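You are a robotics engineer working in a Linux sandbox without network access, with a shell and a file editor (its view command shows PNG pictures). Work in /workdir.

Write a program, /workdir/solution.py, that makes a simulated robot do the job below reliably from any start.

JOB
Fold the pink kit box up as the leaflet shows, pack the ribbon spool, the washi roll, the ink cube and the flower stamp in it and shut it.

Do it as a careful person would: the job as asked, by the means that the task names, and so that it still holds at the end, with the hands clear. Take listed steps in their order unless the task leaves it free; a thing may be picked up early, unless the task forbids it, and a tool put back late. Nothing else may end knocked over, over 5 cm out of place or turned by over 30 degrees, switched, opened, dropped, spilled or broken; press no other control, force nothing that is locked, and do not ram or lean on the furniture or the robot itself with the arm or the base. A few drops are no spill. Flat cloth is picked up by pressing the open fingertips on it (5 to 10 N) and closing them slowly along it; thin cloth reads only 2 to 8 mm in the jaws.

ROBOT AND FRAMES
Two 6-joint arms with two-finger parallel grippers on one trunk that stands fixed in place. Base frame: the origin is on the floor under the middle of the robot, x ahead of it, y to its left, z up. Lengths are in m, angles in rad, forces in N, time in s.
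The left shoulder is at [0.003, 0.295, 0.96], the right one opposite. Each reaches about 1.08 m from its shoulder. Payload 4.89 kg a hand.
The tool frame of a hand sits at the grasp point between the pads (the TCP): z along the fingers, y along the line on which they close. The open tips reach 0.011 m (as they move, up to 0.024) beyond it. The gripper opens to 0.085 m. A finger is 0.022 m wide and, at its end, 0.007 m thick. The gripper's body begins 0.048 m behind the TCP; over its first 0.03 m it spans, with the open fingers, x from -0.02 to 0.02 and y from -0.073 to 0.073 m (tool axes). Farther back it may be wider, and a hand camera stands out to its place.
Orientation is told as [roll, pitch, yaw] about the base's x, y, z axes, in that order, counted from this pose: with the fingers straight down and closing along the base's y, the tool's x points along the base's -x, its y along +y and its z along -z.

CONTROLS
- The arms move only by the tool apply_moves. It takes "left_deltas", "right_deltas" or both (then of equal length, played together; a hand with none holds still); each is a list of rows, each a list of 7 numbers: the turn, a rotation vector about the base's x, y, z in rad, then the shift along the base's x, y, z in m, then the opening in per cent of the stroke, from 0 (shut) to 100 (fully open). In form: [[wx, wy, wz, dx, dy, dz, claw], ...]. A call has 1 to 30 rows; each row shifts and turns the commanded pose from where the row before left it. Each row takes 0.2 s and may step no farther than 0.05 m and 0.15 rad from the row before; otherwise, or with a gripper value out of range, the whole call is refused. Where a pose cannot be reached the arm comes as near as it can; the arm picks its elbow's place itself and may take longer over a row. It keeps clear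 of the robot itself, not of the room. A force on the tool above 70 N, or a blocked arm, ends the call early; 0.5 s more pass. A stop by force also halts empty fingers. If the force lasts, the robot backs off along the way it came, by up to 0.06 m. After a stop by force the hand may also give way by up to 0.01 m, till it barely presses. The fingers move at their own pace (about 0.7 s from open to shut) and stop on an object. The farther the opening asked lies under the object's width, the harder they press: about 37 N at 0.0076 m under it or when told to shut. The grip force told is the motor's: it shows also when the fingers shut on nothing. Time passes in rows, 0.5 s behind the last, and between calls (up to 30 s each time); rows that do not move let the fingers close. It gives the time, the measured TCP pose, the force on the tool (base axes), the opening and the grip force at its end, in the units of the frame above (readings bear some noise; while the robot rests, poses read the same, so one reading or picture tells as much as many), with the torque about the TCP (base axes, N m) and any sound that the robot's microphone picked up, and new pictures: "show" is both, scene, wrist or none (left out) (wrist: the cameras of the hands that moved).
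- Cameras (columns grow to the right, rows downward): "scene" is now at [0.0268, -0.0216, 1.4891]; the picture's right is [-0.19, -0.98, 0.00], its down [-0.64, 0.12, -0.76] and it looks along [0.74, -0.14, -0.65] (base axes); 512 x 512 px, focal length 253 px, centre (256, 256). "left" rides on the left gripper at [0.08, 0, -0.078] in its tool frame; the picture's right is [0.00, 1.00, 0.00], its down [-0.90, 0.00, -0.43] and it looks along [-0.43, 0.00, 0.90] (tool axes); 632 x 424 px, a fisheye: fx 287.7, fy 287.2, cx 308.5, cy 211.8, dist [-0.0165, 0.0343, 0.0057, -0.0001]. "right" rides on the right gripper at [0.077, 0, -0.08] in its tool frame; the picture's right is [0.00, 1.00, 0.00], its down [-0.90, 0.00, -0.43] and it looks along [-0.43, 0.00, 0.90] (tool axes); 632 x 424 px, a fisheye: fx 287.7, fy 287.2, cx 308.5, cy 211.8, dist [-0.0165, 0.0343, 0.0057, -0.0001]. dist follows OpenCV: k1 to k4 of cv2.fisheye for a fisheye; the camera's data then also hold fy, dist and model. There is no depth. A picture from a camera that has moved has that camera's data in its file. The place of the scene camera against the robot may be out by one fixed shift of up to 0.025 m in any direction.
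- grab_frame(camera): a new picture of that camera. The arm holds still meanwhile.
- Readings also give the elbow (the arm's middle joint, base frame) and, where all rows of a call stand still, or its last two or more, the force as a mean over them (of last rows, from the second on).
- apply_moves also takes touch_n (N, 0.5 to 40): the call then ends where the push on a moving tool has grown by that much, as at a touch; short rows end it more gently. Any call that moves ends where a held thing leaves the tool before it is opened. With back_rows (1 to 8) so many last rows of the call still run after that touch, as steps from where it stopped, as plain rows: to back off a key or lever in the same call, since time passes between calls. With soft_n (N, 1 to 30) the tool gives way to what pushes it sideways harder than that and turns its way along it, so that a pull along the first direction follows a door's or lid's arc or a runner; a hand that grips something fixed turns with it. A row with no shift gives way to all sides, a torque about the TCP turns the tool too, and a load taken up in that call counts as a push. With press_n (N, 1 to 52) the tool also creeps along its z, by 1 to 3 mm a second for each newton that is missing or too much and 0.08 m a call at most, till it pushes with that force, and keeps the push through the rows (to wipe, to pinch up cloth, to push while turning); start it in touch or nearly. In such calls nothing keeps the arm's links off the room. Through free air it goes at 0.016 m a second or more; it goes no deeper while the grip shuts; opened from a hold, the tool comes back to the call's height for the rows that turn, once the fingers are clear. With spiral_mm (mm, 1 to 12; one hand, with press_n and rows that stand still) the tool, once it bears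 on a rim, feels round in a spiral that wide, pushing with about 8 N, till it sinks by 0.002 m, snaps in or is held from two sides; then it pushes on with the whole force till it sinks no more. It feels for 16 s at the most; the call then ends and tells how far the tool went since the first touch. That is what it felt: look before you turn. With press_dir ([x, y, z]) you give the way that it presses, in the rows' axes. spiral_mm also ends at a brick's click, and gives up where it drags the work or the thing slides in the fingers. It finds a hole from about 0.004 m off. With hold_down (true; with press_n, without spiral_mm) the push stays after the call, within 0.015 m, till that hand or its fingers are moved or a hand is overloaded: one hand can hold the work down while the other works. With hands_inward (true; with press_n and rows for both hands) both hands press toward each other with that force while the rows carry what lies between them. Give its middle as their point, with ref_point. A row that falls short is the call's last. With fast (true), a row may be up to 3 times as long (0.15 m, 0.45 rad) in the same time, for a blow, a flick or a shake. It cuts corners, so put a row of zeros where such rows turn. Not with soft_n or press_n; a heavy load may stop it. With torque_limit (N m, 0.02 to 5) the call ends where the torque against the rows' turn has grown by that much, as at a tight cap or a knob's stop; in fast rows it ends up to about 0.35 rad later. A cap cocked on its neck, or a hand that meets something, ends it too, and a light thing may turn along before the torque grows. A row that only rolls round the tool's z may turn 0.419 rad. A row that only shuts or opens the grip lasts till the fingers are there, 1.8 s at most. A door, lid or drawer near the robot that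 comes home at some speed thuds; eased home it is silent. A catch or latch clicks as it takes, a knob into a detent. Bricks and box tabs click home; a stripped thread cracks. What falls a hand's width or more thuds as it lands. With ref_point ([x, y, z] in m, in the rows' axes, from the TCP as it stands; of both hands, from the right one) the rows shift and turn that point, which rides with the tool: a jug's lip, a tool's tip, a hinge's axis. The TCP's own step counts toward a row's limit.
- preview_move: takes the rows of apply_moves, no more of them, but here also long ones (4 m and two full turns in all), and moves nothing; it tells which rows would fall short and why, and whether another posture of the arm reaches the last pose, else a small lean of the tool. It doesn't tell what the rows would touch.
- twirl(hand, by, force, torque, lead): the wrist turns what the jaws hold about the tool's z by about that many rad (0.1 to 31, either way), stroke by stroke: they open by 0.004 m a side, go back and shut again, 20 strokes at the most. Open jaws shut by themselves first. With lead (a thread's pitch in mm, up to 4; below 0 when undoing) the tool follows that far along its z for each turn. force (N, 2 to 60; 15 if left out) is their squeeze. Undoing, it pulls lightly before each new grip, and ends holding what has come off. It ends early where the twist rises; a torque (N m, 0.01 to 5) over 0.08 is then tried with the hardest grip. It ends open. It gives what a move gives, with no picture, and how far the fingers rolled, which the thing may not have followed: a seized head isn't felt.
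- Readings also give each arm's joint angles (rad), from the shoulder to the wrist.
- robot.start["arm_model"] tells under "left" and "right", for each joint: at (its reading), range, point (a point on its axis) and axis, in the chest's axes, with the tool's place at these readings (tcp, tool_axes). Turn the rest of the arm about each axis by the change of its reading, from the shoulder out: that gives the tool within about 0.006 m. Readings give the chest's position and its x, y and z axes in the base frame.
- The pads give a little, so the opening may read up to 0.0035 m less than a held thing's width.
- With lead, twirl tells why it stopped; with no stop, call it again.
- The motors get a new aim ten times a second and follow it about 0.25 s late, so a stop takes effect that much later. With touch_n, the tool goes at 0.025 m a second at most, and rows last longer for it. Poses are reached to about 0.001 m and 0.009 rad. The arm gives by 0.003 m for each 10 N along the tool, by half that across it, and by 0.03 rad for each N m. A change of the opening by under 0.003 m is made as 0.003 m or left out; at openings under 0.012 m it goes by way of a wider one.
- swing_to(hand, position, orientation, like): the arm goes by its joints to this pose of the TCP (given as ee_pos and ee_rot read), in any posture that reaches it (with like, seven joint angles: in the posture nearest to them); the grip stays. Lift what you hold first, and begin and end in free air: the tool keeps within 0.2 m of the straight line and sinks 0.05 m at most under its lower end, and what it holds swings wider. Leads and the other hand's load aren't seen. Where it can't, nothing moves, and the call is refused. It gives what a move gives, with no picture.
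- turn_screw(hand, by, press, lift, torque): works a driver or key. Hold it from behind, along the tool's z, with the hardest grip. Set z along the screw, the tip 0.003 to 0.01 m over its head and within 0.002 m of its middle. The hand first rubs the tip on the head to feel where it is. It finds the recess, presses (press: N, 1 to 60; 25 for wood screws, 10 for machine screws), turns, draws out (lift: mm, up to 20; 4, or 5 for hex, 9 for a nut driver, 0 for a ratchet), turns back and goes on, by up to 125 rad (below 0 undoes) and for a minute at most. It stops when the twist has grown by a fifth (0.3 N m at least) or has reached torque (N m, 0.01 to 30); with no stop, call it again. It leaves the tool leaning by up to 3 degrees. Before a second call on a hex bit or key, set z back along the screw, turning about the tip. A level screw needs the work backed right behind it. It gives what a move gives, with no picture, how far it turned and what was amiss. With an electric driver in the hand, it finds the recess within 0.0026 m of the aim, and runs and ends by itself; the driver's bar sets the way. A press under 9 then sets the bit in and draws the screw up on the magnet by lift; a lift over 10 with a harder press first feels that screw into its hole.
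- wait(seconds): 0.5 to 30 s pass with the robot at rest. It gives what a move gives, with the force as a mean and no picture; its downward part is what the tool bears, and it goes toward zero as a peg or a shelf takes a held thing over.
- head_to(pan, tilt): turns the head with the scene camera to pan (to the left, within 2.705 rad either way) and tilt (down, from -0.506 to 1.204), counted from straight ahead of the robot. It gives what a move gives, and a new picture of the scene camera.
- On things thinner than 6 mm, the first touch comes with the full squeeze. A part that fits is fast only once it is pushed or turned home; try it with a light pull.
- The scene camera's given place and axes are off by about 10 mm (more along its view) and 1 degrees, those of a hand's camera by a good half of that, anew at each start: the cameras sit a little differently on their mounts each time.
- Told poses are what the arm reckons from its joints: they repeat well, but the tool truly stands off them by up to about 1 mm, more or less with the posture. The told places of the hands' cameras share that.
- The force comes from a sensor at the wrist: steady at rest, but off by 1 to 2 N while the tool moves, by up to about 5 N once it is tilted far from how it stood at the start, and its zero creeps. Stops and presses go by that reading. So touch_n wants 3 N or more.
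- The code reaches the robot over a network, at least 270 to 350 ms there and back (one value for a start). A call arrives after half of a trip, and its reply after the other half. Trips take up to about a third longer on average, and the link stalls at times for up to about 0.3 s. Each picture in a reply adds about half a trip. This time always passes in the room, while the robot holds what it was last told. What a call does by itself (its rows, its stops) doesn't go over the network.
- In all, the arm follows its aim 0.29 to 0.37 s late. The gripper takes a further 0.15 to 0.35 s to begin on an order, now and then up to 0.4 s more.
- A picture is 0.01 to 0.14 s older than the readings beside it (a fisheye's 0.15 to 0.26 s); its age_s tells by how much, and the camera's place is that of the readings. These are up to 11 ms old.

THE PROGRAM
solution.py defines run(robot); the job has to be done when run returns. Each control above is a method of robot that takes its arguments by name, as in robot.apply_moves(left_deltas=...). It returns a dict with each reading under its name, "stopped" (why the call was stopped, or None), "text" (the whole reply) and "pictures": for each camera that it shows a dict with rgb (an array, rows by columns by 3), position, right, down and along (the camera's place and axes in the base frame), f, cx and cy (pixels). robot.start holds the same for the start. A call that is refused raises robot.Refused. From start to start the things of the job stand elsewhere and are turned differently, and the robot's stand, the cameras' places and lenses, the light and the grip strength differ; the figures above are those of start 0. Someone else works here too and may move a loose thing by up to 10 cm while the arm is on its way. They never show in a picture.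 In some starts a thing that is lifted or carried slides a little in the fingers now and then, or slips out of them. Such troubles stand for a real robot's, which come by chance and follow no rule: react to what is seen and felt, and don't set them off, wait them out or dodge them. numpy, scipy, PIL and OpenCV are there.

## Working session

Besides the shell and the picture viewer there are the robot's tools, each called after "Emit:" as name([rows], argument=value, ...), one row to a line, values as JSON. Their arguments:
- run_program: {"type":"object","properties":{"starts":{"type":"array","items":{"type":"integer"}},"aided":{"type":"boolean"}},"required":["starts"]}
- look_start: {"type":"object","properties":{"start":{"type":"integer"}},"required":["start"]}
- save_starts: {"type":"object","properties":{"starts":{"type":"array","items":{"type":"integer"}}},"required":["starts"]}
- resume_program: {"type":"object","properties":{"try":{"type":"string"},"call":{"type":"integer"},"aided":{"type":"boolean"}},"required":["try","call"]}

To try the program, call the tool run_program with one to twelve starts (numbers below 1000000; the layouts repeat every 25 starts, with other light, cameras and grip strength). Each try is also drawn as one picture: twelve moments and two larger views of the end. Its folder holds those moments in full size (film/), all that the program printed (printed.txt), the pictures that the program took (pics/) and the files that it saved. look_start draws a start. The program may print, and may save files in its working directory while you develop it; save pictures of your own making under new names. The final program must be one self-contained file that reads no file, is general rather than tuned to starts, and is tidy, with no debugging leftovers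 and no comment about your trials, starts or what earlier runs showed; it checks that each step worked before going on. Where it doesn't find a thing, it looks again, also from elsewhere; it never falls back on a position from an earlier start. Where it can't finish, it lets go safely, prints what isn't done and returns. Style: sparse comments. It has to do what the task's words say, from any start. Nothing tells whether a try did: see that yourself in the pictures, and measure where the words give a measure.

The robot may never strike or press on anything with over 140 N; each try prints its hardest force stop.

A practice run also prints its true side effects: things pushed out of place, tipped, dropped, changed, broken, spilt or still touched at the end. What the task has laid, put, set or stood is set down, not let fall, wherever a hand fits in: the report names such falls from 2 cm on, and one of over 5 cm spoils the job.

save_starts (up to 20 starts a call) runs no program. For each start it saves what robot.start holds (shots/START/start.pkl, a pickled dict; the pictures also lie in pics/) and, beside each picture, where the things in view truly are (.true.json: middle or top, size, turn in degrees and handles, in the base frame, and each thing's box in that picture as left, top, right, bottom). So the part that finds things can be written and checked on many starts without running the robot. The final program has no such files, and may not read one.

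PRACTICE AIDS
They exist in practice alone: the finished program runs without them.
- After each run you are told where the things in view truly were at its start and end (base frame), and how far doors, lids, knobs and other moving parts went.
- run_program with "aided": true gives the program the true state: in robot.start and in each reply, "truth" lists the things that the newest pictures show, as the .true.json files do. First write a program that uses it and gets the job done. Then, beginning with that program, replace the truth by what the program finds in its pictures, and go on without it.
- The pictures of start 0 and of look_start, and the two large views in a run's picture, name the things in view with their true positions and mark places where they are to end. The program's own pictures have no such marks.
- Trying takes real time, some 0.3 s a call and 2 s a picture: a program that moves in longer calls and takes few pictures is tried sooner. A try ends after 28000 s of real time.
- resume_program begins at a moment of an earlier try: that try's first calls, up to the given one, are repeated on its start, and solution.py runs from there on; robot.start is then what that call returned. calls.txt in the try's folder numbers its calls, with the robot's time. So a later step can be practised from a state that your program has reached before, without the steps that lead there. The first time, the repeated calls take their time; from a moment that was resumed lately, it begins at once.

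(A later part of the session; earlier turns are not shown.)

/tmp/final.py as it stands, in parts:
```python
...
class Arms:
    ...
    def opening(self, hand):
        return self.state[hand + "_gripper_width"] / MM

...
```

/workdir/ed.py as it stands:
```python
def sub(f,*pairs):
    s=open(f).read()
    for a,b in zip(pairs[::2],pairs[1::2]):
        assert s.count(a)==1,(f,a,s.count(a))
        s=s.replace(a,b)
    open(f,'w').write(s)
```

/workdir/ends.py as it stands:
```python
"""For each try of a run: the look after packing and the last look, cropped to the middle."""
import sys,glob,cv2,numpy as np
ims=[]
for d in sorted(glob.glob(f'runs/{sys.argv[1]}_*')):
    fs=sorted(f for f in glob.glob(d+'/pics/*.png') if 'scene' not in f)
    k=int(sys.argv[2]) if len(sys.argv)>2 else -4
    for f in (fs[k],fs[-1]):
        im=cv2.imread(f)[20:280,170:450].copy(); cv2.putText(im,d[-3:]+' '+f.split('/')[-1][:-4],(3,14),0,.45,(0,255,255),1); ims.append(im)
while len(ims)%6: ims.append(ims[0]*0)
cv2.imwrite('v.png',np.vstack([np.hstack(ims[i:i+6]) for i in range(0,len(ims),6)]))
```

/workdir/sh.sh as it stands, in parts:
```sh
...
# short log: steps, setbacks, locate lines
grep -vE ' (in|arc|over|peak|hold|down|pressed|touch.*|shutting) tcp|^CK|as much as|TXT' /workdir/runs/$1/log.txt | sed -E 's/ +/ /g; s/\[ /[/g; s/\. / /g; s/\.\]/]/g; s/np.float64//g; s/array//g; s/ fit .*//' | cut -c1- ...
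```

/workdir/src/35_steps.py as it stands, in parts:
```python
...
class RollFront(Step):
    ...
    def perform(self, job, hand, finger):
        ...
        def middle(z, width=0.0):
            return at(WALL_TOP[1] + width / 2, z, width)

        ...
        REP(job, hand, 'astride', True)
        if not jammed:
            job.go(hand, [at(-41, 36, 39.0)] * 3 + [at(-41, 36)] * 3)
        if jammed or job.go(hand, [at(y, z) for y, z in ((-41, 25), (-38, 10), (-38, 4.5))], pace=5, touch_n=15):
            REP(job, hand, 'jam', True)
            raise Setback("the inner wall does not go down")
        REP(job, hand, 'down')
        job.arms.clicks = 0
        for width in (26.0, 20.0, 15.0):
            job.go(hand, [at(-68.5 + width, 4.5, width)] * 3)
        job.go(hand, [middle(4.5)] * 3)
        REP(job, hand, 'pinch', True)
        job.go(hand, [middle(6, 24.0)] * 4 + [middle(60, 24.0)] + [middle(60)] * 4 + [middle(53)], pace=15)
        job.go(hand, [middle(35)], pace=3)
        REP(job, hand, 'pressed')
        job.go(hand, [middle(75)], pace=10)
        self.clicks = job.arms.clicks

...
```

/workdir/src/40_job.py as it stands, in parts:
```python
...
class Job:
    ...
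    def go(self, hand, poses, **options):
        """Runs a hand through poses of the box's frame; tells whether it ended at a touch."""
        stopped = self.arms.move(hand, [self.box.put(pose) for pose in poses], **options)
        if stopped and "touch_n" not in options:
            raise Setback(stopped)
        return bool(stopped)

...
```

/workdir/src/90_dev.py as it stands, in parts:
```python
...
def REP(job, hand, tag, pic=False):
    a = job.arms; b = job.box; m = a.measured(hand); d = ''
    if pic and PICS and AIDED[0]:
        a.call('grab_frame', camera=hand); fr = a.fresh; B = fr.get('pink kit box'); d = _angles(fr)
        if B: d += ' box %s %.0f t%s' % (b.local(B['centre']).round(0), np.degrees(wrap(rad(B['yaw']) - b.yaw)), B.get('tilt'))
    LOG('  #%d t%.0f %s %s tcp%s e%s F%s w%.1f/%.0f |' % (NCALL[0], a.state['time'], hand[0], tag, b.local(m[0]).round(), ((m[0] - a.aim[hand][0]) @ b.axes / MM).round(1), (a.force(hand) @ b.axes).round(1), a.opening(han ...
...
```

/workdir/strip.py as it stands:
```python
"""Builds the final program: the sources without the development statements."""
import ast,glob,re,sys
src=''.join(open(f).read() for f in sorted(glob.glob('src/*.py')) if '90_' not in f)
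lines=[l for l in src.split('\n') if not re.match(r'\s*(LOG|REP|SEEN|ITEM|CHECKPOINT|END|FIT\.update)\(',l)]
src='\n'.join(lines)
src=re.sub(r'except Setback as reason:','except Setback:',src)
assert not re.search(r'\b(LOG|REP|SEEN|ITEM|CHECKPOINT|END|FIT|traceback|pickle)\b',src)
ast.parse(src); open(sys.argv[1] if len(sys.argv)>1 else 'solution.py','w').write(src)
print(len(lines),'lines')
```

```bash
cd /workdir; cat > /tmp/e.py <<'E'
from ed import sub
sub('src/35_steps.py','''        for width in (26.0, 20.0, 15.0):
            job.go(hand, [at(-68.5 + width, 4.5, width)] * 3)
        job.go(hand, [middle(4.5)] * 3)
        REP(job, hand, 'pinch', True)
        job.go(hand, [middle(6, 24.0)] * 4 +''','''        # The inner wall rides up on its tabs, so the jaws rise with it as they shut.
        for z, width in ((4.5, 26.0), (5.5, 20.0), (6.5, 15.0)):
            job.go(hand, [at(-68.5 + width, z, width)] * 3)
        for z in (7.5, 9, 10.5, 12):
            job.go(hand, [middle(z)] * 3)
            REP(job, hand, 'pinch', True)
            if job.arms.opening(hand) < 11:
                break
        job.go(hand, [middle(z, 24.0)] * 4 +''')
E
PYTHONPATH=. python3 /tmp/e.py; for r in 407 408 409 415 437; do echo --- $r; grep -B3 -A2 "has been moved" runs/034_start$r/log.txt | grep -v "^CK\|^--" | sed 's/ fit .*//; s/np.float64//g' | cut -c1-130; done; echo; grep -B4 -A9 "SETBACK" runs/034_start400/log.txt | sed 's/ fit .*//' | cut -c1-120 | grep -v "^CK"; python3 ends.py 034
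```

```text
--- 407
== t807 tuck the flap in and shut the lid left 0.0031 ('fence', np.int64(0))
  #293 confirm right [0.653 0.298] 33.7 err[-0.4  2.8] -0.3 z-0.3 doubt 0.8 apart 5.8 discord 0.10 n149
SETBACK the box has been moved
  #296 locate left [0.657 0.293] 33.6 err[-0.2 -3.1] -0.4 z-0.3 doubt 1.2 discord 0.00 [48] n148
--- 408
  #74 confirm right [0.671 0.003] -154.1 err[0.1 0.9] -0.1 z-0.6 doubt 0.8 apart 0.9 discord 0.01 n147
  #76 t224 r hold tcp[ -1. 150.  28.] e[0. 0. 0.] F[-1.7 -0.7 26.9] w0.0/19 | 
  #77 confirm right [0.676 0.004] -154.9 err[-4.1  2.1] -0.9 z-0.6 doubt 0.7 apart 5.6 discord 0.09 n91
SETBACK the box has been moved
  #80 locate left [0.672 0.003] -154.0 err[-0.2  1.6] -0.0 z-0.6 doubt 1.6 discord 0.00 [0] n117
--- 409
  #49 confirm left [ 0.723 -0.099] -17.1 err[ 0.2 -1.3] -0.1 z-0.2 doubt 0.6 apart 1.5 discord 0.11 n169
  #51 t137 l hold tcp[-1. 54. 29.] e[0. 0. 0.] F[-0.  -3.  28.4] w0.0/15 | 
  #52 confirm left [ 0.723 -0.102] -17.3 err[ 1.1 -3.4] -0.3 z-0.2 doubt 1.5 apart 4.0 discord 0.41 n67
SETBACK the box has been moved
  #56 locate right [ 0.723 -0.096] -17.2 err[-0.3  2.2] -0.2 z-0.2 doubt 0.8 discord 0.00 [0] n157
  #59 confirm left [ 0.723 -0.099] -17.1 err[ 0.3 -1.3] -0.1 z-0.2 doubt 0.6 apart 3.6 discord 0.08 n172
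  #61 t158 l hold tcp[-2. 54. 29.] e[0. 0. 0.] F[ 1.6 -3.5 26.9] w0.0/15 | 
  #62 confirm left [ 0.723 -0.101] -17.2 err[ 1.3 -3.2] -0.2 z-0.2 doubt 1.5 apart 5.7 discord 0.36 n81
SETBACK the box has been moved
  #65 locate right [ 0.724 -0.096] -17.1 err[-0.2  2.3] -0.1 z-0.2 doubt 0.9 discord 0.00 [0] n151
  #300 confirm right [ 0.725 -0.095] -17.5 err[-0.4  2.3] -0.5 z-0.2 doubt 0.8 apart 3.1 discord 0.19 n157
  #301 t846 r hold tcp[  1. -83.  41.] e[0.7 0.5 0.3] F[ 0.1 -0.6  1.4] w85.1/0 | 
  #302 confirm right [ 0.725 -0.095] -17.5 err[-0.4  2.5] -0.5 z-0.2 doubt 0.9 apart 3.3 discord 0.36 n110
SETBACK the box has been moved
  #305 locate left [ 0.725 -0.098] -17.5 err[ 0.6 -0.4] -0.5 z-0.2 doubt 1.7 discord 0.01 [15] n99
--- 415
  #93 confirm left [ 0.815 -0.148] 107.0 err[-1.6  0.3] -0.0 z0.1 doubt 1.0 apart 2.2 discord 0.27 n113
  #95 t288 l hold tcp[  4. 206.  27.] e[0. 0. 0.] F[-2.  -1.8 28.3] w0.0/32 | 
  #96 confirm left [ 0.815 -0.147] 106.8 err[-1.2  0. ] -0.2 z0.1 doubt 1.0 apart 1.7 discord 0.38 n89
SETBACK the box has been moved
  #99 locate right [ 0.814 -0.146] 106.8 err[0.3 0.7] -0.2 z0.1 doubt 0.7 discord 0.04 [0] n190
--- 437
== t465 fold a wing of the lid left 0.0045 ((30, 150, 2.8), array([ 5.24,  0.42, -2.44]))
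  #170 confirm right [0.734 0.002] 2.1 err[ 2.3 16.5] 2.1 z-0.0 doubt 5.2 apart 5.7 discord 0.77 n10
SETBACK the box has been moved
  #174 locate left [0.732 0.004] 0.3 err[-0.3  1.5] 0.3 z-0.0 doubt 1.1 discord 0.01 [260   0] n118

pack ink cube right 0.0 0.0 [ 30. -23.  23.]
   #283 item ink c 0.88 [ 200. -377.   24.] err[-0.   0.5] 0 tilt0
  #285 t808 r at ink cube 0.0 tcp[ 200. -377.   30.] e[ 0.5 -0.4 -0.5] F[-0.4  0.5  0.4] w47.9/0 | 
  #286 t810 r grip tcp[ 200. -377.   30.] e[ 0.5 -0.4 -0.4] F[-0.4  0.3  0.3] w34.0/19 | 
SETBACK the ink cube did not stay in the fingers
  #290 locate left [0.739 0.001] -11.5 err[-0.2  0.5] 0.5 z-1.2 doubt 1.5 discord 0.01 [4] n74
   #290 item ribbo 0.95 [-26. -18.  23.] err[0.6 1.7] 44 tilt0
   #290 item washi 0.92 [-27.  27.  19.] err[0.3 1.1] -45 tilt0
== t816 pack the goods left 0.02 None
   #292 item ink c 0.89 [ 201. -377.   24.] err[-0.2 -0.3] 0 tilt0
   #292 item ink c 0.89 [ 201. -377.   24.] err[-0.2 -0.3] 0 tilt0
   #292 item flowe 0.76 [ 159. -438.   24.] err[ 0.8 -0.1] 0 tilt0
pack ink cube right 0.0 0.0 [ 30. -23.  23.]
--
   #310 item flowe 0.8 [ 159. -438.   24.] err[0.8 0. ] 0 tilt0
  #312 t868 r at flower stamp 0.0 tcp[ 159. -438.   31.] e[-0.1  0.1  0.3] F[-0.6  1.2  0.1] w43.5/0 | 
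  #313 t870 r grip tcp[ 159. -438.   32.] e[-0.  -0.   0.8] F[-0.2  0.6  1.2] w29.9/18 | 
   #316 STOP stopped in row 10 (right hand): the held thing left the tool; the commanded pose is now the measured one
SETBACK stopped in row 10 (right hand): the held thing left the tool; the commanded pose is now the measured one
  #320 locate left [0.739 0.   ] -11.4 err[-0.   0.3] 0.6 z-1.2 doubt 1.5 discord 0.00 [10] n72
   #320 item ribbo 0.94 [-26. -18.  23.] err[0.6 1.5] 44 tilt0
   #320 item washi 0.92 [-28.  27.  19.] err[0.  1.3] -45 tilt0
   #320 item ink c 0.76 [ 30. -21.  23.] err[-0.2  3. ] 0 tilt0
== t887 pack the goods left 0.02 None
   not seen flower stamp 0.41
   not seen flower stamp 0.0
   not seen flower stamp 0.0
```

```bash
cd /workdir; grep -A22 "== t887" runs/034_start400/log.txt | sed 's/ fit .*//' | cut -c1-120 | grep -v "^CK"; grep -B3 -A6 "not seen" runs/034_start409/log.txt | sed 's/ fit .*//' | cut -c1-120 | grep -v "^CK"
```

```text
== t887 pack the goods left 0.02 None
   not seen flower stamp 0.41
   not seen flower stamp 0.0
   not seen flower stamp 0.0
   #328 item flowe 0.71 [  90. -188.   20.] err[0.7 1.2] 0 tilt0
   #328 item flowe 0.72 [  90. -188.   20.] err[0.7 1.2] 0 tilt0
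pack flower stamp right 3.14 0.0 [30. 24. 23.]
   #331 item flowe 0.79 [  89. -190.   20.] err[-0.3 -0.3] 0 tilt0
  #333 t918 r at flower stamp 0.0 tcp[  89. -190.   27.] e[-0.4  0.4 -0. ] F[-0.7  1.1  0.1] w43.9/0 | 
  #334 t920 r grip tcp[  89. -190.   27.] e[-0.4  0.4 -0.1] F[-1.1  0.7  0.3] w29.9/18 | 
  #338 t929 r down -0.2 tcp[31. 24. 29.] e[0. 0. 0.] F[-0.8  0.6  0.5] w29.9/18 | 
  #342 locate left [0.739 0.   ] -11.5 err[-0.4  0.3] 0.5 z-1.2 doubt 1.5 discord 0.00 [22] n75
   #342 item ribbo 0.94 [-26. -18.  23.] err[0.6 1.5] 44 tilt0
   #342 item washi 0.93 [-28.  27.  19.] err[-0.2  1. ] -45 tilt0
   #342 item ink c 0.71 [ 31. -20.  23.] err[-0.2  3.2] 0 tilt0
   #342 item flowe 0.72 [31. 27. 23.] err[-0.2  2.4] 0 tilt0
== t939 tuck the flap in and shut the lid left 0.015 ('fence', np.int64(0))
  #344 confirm right [0.739 0.001] -11.8 err[-0.4  0.8] 0.2 z-1.2 doubt 0.8 apart 0.9 discord 0.07 n156
  #345 t951 r hold tcp[ -0. -84.  42.] e[-0.3 -0.4  0.5] F[-0.2  0.8 -2.1] w85.3/0 | 
  #346 confirm right [0.739 0.001] -11.8 err[-0.5  0.8] 0.2 z-1.2 doubt 0.8 apart 1.0 discord 0.14 n119
  #348 t964 l swept tcp[ 1. 44. 70.] e[0.6 1.4 1.4] F[0.4 1.1 1.2] w85.3/1 | 
  #350 t969 r tucked tcp[  1. -65.  87.] e[ 0.7 -0.3  0.6] F[ 0.3 -0.6 -0.8] w85.3/1 | 
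  #278 locate left [ 0.725 -0.097] -17.5 err[ 0.2 -0.4] -0.5 z-0.2 doubt 1.6 discord 0.00 [11] n101
   #278 item ribbo 0.96 [-26. -19.  23.] err[0.6 0. ] 3 tilt0
   #278 item washi 0.94 [-25.  24.  19.] err[ 0.4 -0.8] 4 tilt0
   not seen ink cube 0.13
== t790 pack the goods left 0.02 None
   #280 item ink c 0.89 [ 31. -23.  23.] err[0.2 0.2] -1 tilt0
   #280 item ribbo 0.95 [-26. -19.  23.] err[0.6 0. ] 3 tilt0
   #280 item washi 0.94 [-25.  24.  19.] err[ 0.4 -0.8] 4 tilt0
   #280 item ink c 0.89 [ 31. -23.  23.] err[0.2 0.3] -1 tilt0
  #282 locate left [ 0.725 -0.098] -17.4 err[ 0.7 -0.5] -0.4 z-0.2 doubt 1.6 discord 0.00 [12] n106
   #282 item ribbo 0.96 [-26. -19.  23.] err[0.6 0. ] 3 tilt0
   #282 item washi 0.93 [-26.  24.  19.] err[ 0.4 -0.8] 4 tilt0
   not seen ink cube 0.14
== t796 pack the goods left 0.02 None
   #284 item flowe 0.77 [ 210. -250.   24.] err[0.4 1.2] 0 tilt0
   #284 item flowe 0.77 [ 210. -250.   24.] err[0.4 1.2] 0 tilt0
pack flower stamp right 3.14 0.0 [30. 24. 23.]
   #286 item flowe 0.81 [ 210. -250.   24.] err[-0.4  1. ] 0 tilt0
--
  #298 locate left [ 0.726 -0.097] -17.3 err[ 0.9 -0.2] -0.3 z-0.2 doubt 1.6 discord 0.00 [21] n98
   #298 item ribbo 0.96 [-26. -19.  23.] err[1.  0.2] 3 tilt0
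   #298 item washi 0.93 [-26.  24.  19.] err[ 0.6 -0.6] 4 tilt0
   not seen ink cube 0.17
   #298 item flowe 0.74 [31. 24. 23.] err[0.4 0.5] -1 tilt0
== t839 tuck the flap in and shut the lid left 0.015 ('fence', np.int64(0))
  #300 confirm right [ 0.725 -0.095] -17.5 err[-0.4  2.3] -0.5 z-0.2 doubt 0.8 apart 3.1 discord 0.19 n157
  #301 t846 r hold tcp[  1. -83.  41.] e[0.7 0.5 0.3] F[ 0.1 -0.6  1.4] w85.1/0 | 
  #302 confirm right [ 0.725 -0.095] -17.5 err[-0.4  2.5] -0.5 z-0.2 doubt 0.9 apart 3.3 discord 0.36 n110
```

View /workdir/v.png

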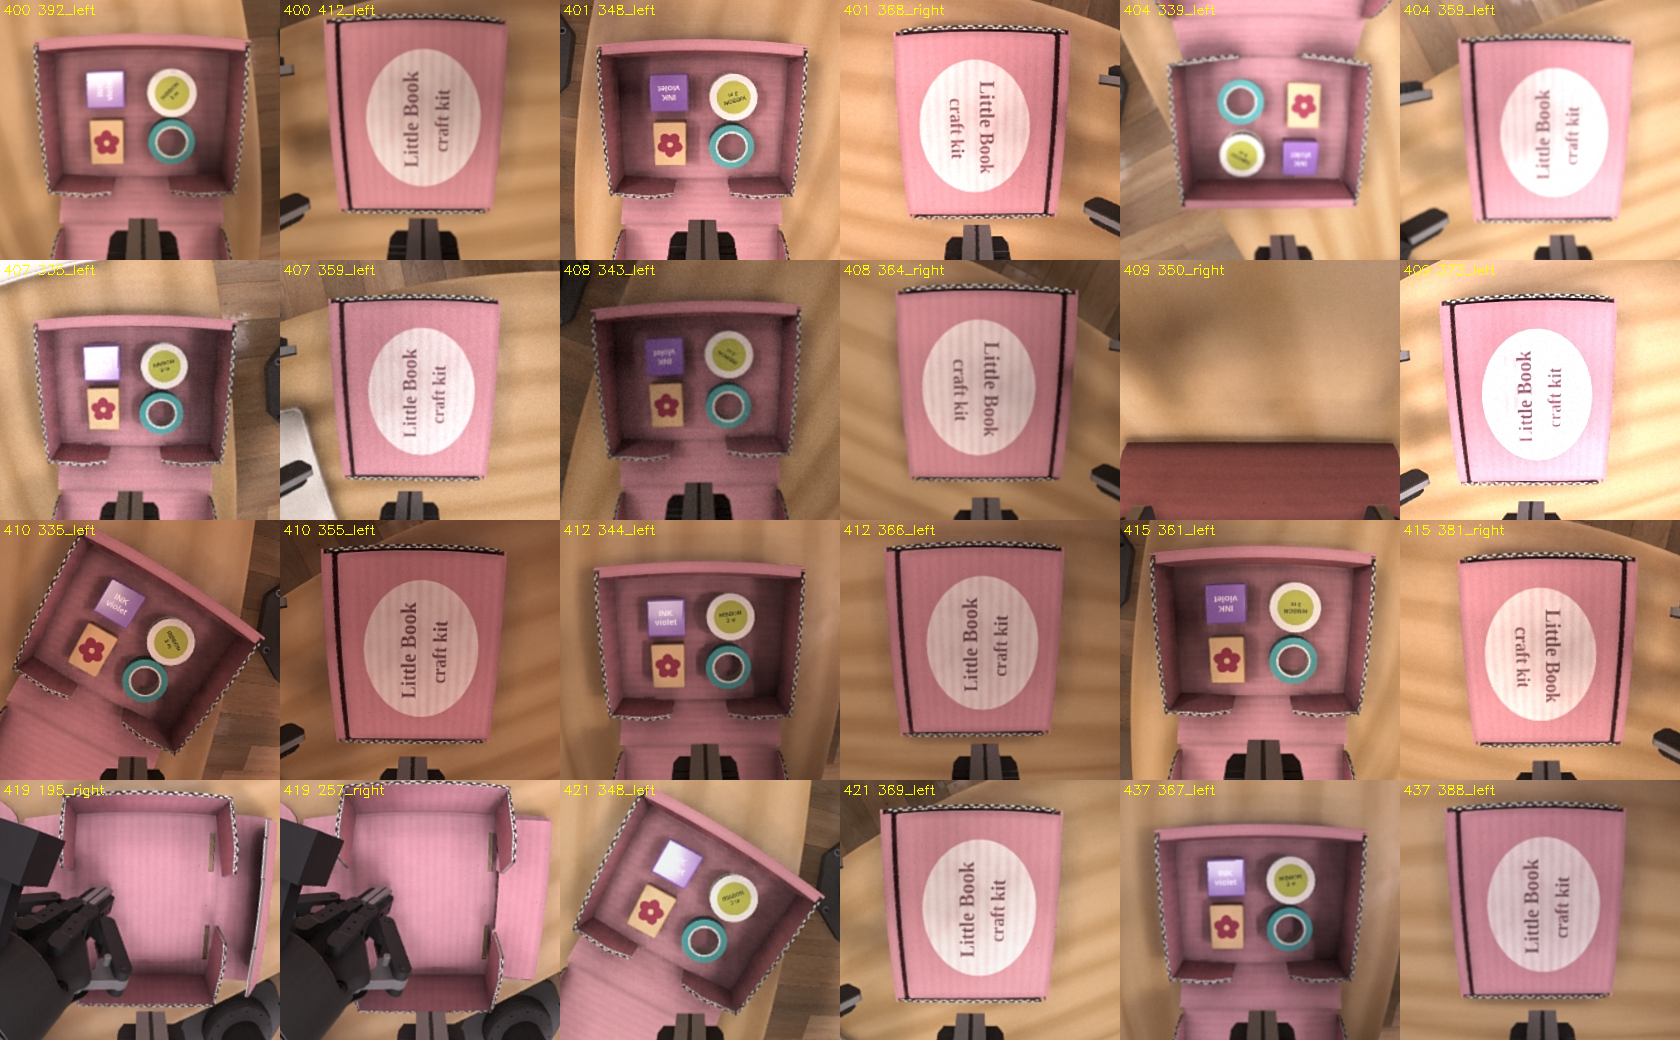

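```bash
cd /workdir; cat src/28_goods.py src/27_table.py | head -125; python3 strip.py /tmp/final.py; awk 'length>120{print FILENAME": "FNR": "length": "$0}' /tmp/final.py | cut -c14-; wc -l /tmp/final.py
```

```text
# ---------------------------------------------------------------- the goods (mm)

# `mark` gives the radii of the colour on top, `least` the match that counts as seen, `slot` the place in the box.
Good = collections.namedtuple("Good", "name length width height round mark least colour slot")
GOODS = [
    Good("ribbon spool", 42, 42, 20, True, (0, 14.5), 0.45, lambda r, y: (y > 0.11) & (y - r > 0.09), (-27, -22)),
    Good("washi roll", 42, 42, 16, True, (15.5, 21), 0.4, lambda r, y: (r < -0.06) & (r + y < -0.065), (-27, 26)),
    Good("ink cube", 34, 34, 20, False, (0, 19), 0.25, lambda r, y: (y < -0.025) & (r + 2 * y < 0) & (r > 0), (30, -23)),
    Good("flower stamp", 42, 30, 20, False, (0, 10.5), 0.55, lambda r, y: (r > 0.2) & (r + y > 0.17), (30, 24)),
]
TRAY_FLOOR = 0.004


def spot_good(view, good, near, span, allowed=None):
    """How well the good's colour mark is matched within `span` of the point `near` on its top, and where."""
    pitch = max(MM, span / 200)
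    size, half = 2 * int((span + 0.03) / pitch) + 1, int(0.03 / pitch)
    mask = view.from_above(good.colour(view.red, view.yellow).astype(np.float32), near, size, pitch)
    radius = np.hypot(*np.mgrid[-half:half + 1, -half:half + 1]) * pitch / MM
    inner, outer = good.mark
    mark, border = (radius >= inner) & (radius <= outer), (radius < inner - 2) | (abs(radius - outer - 5) < 3)
    match = cv2.matchTemplate(mask, np.float32(mark / mark.sum() - border / border.sum()), cv2.TM_CCORR)
    places = near + np.c_[(np.indices(match.shape).reshape(2, -1).T - len(match) // 2) * pitch, np.zeros(match.size)]
    scores = match.ravel() * (allowed(places) if allowed else 1)
    close = (scores >= 0.95 * scores.max()) & (np.linalg.norm(places - places[scores.argmax()], axis=1) < 0.01)
    return scores.max(), places[close].mean(0)


def square_up(view, good, top):
    """The middle and yaw at which the outline of the good's top lies best on edges of the picture."""
    a, b = good.length / 2, good.width / 2
    rim = panel_rim([(-a, -b), (a, -b), (a, b), (-a, b)], 2.0)
    across = np.c_[rim[:, :2] + np.multiply.outer([-1.0, 1.0], rim[:, 2:]), np.zeros((2, len(rim), 1))]
    channels = (view.red, view.yellow, 0.15 * np.log(view.light + 45))

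    def contrast(trials):
        pixels = view.project(np.array([Box(*trial).world(across) for trial in trials]))
        return np.sqrt(np.linalg.norm([np.diff(view.read(c, pixels), axis=1)[:, 0] for c in channels], axis=0)).mean(1)

    shifts = [np.array([x, y, 0]) * MM for x in range(-4, 5) for y in range(-4, 5)]
    trials = [(top + shift, yaw) for shift in shifts for yaw in rad(range(0, 180, 2))]
    return trials[contrast(trials).argmax()]


# ---------------------------------------------------------------- the table

CELL, CELLS = 0.005, 281
CLUTTER = 0.045  # height allowed for whatever lies on the table


class Table:
    """The bare part of the table top, its front edge, and the limits behind it and at its right end."""

    def __init__(self, views, box):
        self.middle = box.place.copy()
        steps = (np.arange(CELLS) - CELLS // 2) * CELL
        cells = np.stack([*np.meshgrid(steps, steps, indexing="ij"), np.zeros((CELLS, CELLS))], axis=-1) + self.middle
        blank = box.hides(box.place + 100 * Z, (cells - box.place - 100 * Z).reshape(-1, 3), 4).reshape(CELLS, CELLS)
        around = ndimage.binary_dilation(blank, iterations=10) & ~blank
        seen, alike, woody = np.zeros((3, CELLS, CELLS))
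        for view in views:
            pink, red, light, wood = (view.from_above(channel, self.middle, CELLS, CELL)
                                      for channel in (view.pink, view.red, view.light, view.wood))
            sample = around & (wood > 0.5)
            if sample.sum() > 100:
                weight = (light > 0.3 * np.median(light[sample])) / np.linalg.norm(cells - view.eye, axis=-1) ** 2
                seen += weight
                alike += weight * (red > 0.02) * (abs(pink - np.median(pink[sample])) < 0.022)
                woody += weight * (red > 0.02) * (pink < 0.55 * np.median(pink[sample]))
        top = self.patch(blank | (alike > 0.55 * seen))
        self.inward, self.front = self.front_edge(cells[top & ~ndimage.binary_erosion(top)])
        self.along = np.cross(Z, self.inward)
        depth, along = self.depth(cells), cells @ self.along
        top = self.patch((blank | (woody > 0.5 * seen)) & (depth > 0))
        strips = np.round(along[top] / 0.02).astype(int)
        self.back = np.median(ndimage.maximum(depth[top], strips - strips.min(), np.unique(strips - strips.min())))
        self.end = np.percentile(along[top], 0.2)
        self.free = ndimage.distance_transform_edt(top | (depth < 0.02)) * CELL - CELL / 2
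        FIT.update(top=top, share=woody / (seen + 1e-6))

    @staticmethod
    def patch(mask):
        labels, _ = ndimage.label(ndimage.binary_opening(ndimage.binary_closing(mask, iterations=2), iterations=2))
        return labels == labels[CELLS // 2, CELLS // 2]

    def front_edge(self, border):
        """The line on the robot's side that most of the border follows: its inward normal and offset."""
        bearing, best = math.atan2(self.middle[1], self.middle[0]), (0, None)
        for normal in map(heading, bearing + rad(np.arange(-60, 60, 0.5))):
            offsets = border @ normal
            counts, bins = np.histogram(offsets, self.middle @ normal + np.arange(-0.33, 0, CELL))
            counts = np.convolve(counts, np.ones(3), "same")
            if counts.max() > best[0]:
                best = (counts.max(), border[abs(offsets - bins[counts.argmax()] - CELL / 2) < 2 * CELL])
        centre = best[1].mean(0)
        normal = np.r_[np.linalg.svd((best[1] - centre)[:, :2], full_matrices=False)[2][1], 0.0]
        normal *= np.sign(normal @ self.middle)
        return normal, centre @ normal

    def depth(self, points):
        return points @ self.inward - self.front

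    def spans(self, points):
        return (self.depth(points) > 0) & (self.depth(points) < self.back) & (points @ self.along > self.end)

    def distance(self, points):
        """How far the points lie, seen from above, from the nearest thing on the table."""
        return ndimage.map_coordinates(self.free, (points - self.middle)[:, :2].T / CELL + CELLS // 2, order=1, mode="nearest")

    def room_to_walls(self, balls):
        centres, radii = balls[:, :3], balls[:, 3]
        return (np.minimum(self.back - self.depth(centres), centres @ self.along - self.end) - radii).min()

    def room(self, balls):
        above = np.maximum(balls[:, 2] - self.middle[2] - CLUTTER, 0)
        return min((np.hypot(self.distance(balls[:, :3]), above) - balls[:, 3]).min(), self.room_to_walls(balls))
1704 lines
: 249: 124:         return np.vstack([GRIDS[name] @ rotation.T + shift for name, (rotation, shift) in panel_frames(self.folds).items()])
: 376: 122:     normals *= (np.sign(np.sum(normals * (outward - pixels), axis=1)) / (np.linalg.norm(normals, axis=1) + 1e-9))[:, None]
: 403: 123:     """Fits folds, place (within `shift`), level (within `level`) and, if asked, the mounts. Also gives the doubt in mm."""
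: 524: 127:         return ndimage.map_coordinates(self.free, (points - self.middle)[:, :2].T / CELL + CELLS // 2, order=1, mode="nearest")
: 542: 121:     Good("ink cube", 34, 34, 20, False, (0, 19), 0.25, lambda r, y: (y < -0.025) & (r + 2 * y < 0) & (r > 0), (30, -23)),
: 720: 124:             return room(pose) - min(near + 0.15 * np.linalg.norm(pose[0] - end[0]) for end, near in tight + [(pose, 0.012)])
: 832: 124:             for key in itertools.product(rad(range(0, 360, 30)), (0.3, 0.42, 0.55, 0.8), rad([0, 180, 40, -40, 140, -140])):
: 872: 125:         back = [at((radius + 3) * c + 4 * s, 4 + (radius + 3) * s) for c, s in map(ring, np.linspace(self.peak - 10, 80, 4))]
: 885: 127:                            + [self.fork(yaw, a) for a in np.linspace(0, self.peak, 8)], MIDDLE, yaw) for yaw in rad([90, 270])]
: 925: 130:     result = {"front": 90, "top": 90, "inner": 90, ("side", -1): 89, ("side", 1): 89, ("front ear", -1): 90, ("front ear", 1): 90}
: 932: 157:         self.works = [Work(0.0, [self.astride(finger, *a) for a in ((-180, 15, 0), (-150, 50, 0), (-78, 78, 0), (-41, 58, 46.0), (-41, 14))], MIDDLE, finger)
: 1016: 146:     sweep = ((37, 0, 108), (48, 3, 108), (58, 12, 108), (68, 18, 104), (78, 24, 98), (85, 30, 92), (89, 38, 82), (89, 47, 73), (90, 55), (90, 62))
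: 1020: 132:         self.works = [Work(0.0, [self.astride(finger, *a) for a in self.sweep + ((90, 90),)], MIDDLE, finger) for finger in (-1, 1)]
: 1027: 132:         return [Hold(0.02, (FENCE, i), [pose, backed(pose, 0.03), self.tuck(pose, 62, 60)], MIDDLE) for i, pose in enumerate(poses)]
: 1098: 122:         return self.top + (Z * (middle - good.height) + axes[:, 2] * (beyond - tip_depth(width))) * MM, axes, width + play
: 1107: 126:         self.works = [Work(0.0, [tip_pose((*good.slot, z), yaw, width=46.0) for good in GOODS for z in (6, 90)], MIDDLE, None)
: 1135: 124:             return [(max(0.0005 * step, -0.004 * step), Item(good, top + step * outward, box.yaw + side * np.pi / 2 - spin))
: 1315: 130:                 exits = [backed(pose, 0.06), shifted(pose, 0.05 * Z), shifted(pose, 0.05 * Z + 0.02 * towards_arm(hand, pose[0]))]
: 1321: 125:         return View(camera, self.arms.call("grab_frame", camera=camera)["pictures"][camera], self.mounts, self.tints[camera])
: 1329: 125:         for cost, spin, size, aside in sorted((0.3 * abs(a) + abs(b - lean) + 0.2 * abs(c), a, b, c) for a, b, c in choices):
: 1382: 123:                 _, pose = self.vantage(hand, middle + step * aside, 0.32, math.atan2(ahead[1], ahead[0]) + rad(spin), lean)
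: 1407: 123:         """Takes the box's place and the last step's outcome from a picture; if `strict`, it must tell done from undone."""
: 1412: 135:                 box = max((search_box(view, self.box.folded(choice), yaws, 0.15) for choice in choices), key=lambda found: found[0])[1]
: 1479: 129:         return spots[(self.table.distance(spots) > 0.05) & (self.table.depth(spots) > 0.06) & (cdist(spots, card).min(1) > 0.07)]
: 1538: 121:                 if gap(tool_balls(*pose[:2], 26), self.box.folded({("side", side): 0}).moved(MIDDLE, 0).balls()) > 0.003:
: 1546: 123:         ways = [[self.box.moved(self.box.place + far * heading(bearing), self.box.yaw) for far in np.linspace(0, 0.045, 7)]
: 1562: 146:                 places.append(Box(place + swell * (sway * self.table.along - bow * self.table.inward), start.yaw + (share - lead * swell) * spin))
: 1563: 133:             if all(self.table.depth(box.place) > 0.05 and self.table.distance(box.world(footprint)).min() >= need for box in places):
: 1565: 149:                 options = [(path_ease(hand, [box.put(grip) for box in places], 0.003) - 0.005 * np.linalg.norm(yaw_and_lean(grip[1])[1]), hand, grip)
: 1578: 127:         for depth, step, spin, half in itertools.product((0.095, 0.115, 0.135, 0.155, 0.18, 0.21), np.arange(-0.3, 0.31, 0.03),
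: 1583: 121:                 cost = max(np.linalg.norm(goal.place - shoulder(hand)) for hand in HANDS) + 0.1 * (abs(spin) + abs(step))
: 1584: 128:                 cost += 0.04 * abs(wrap(goal.yaw - self.box.yaw)) - 5 * away @ unit(goal.world(corner) - self.box.world(corner))
: 1610: 132:         self.arms.move(hand, [box.put(shifted(grip, 0.003 * Z)) for box in places] + [places[-1].put(grip)], pace=15, carrying=True)
: 1612: 132:         reached = min(places, key=lambda box: np.linalg.norm(box.put(grip)[0] - pose[0]) + 0.1 * angle_between(box.put(grip), pose))
: 1632: 128:             self.arms.move(hand, [self.arms.aim[hand]] * 8, press_n=28, hold_down=True, press_dir=self.press_way(hand).tolist())
1703 /tmp/final.py
```

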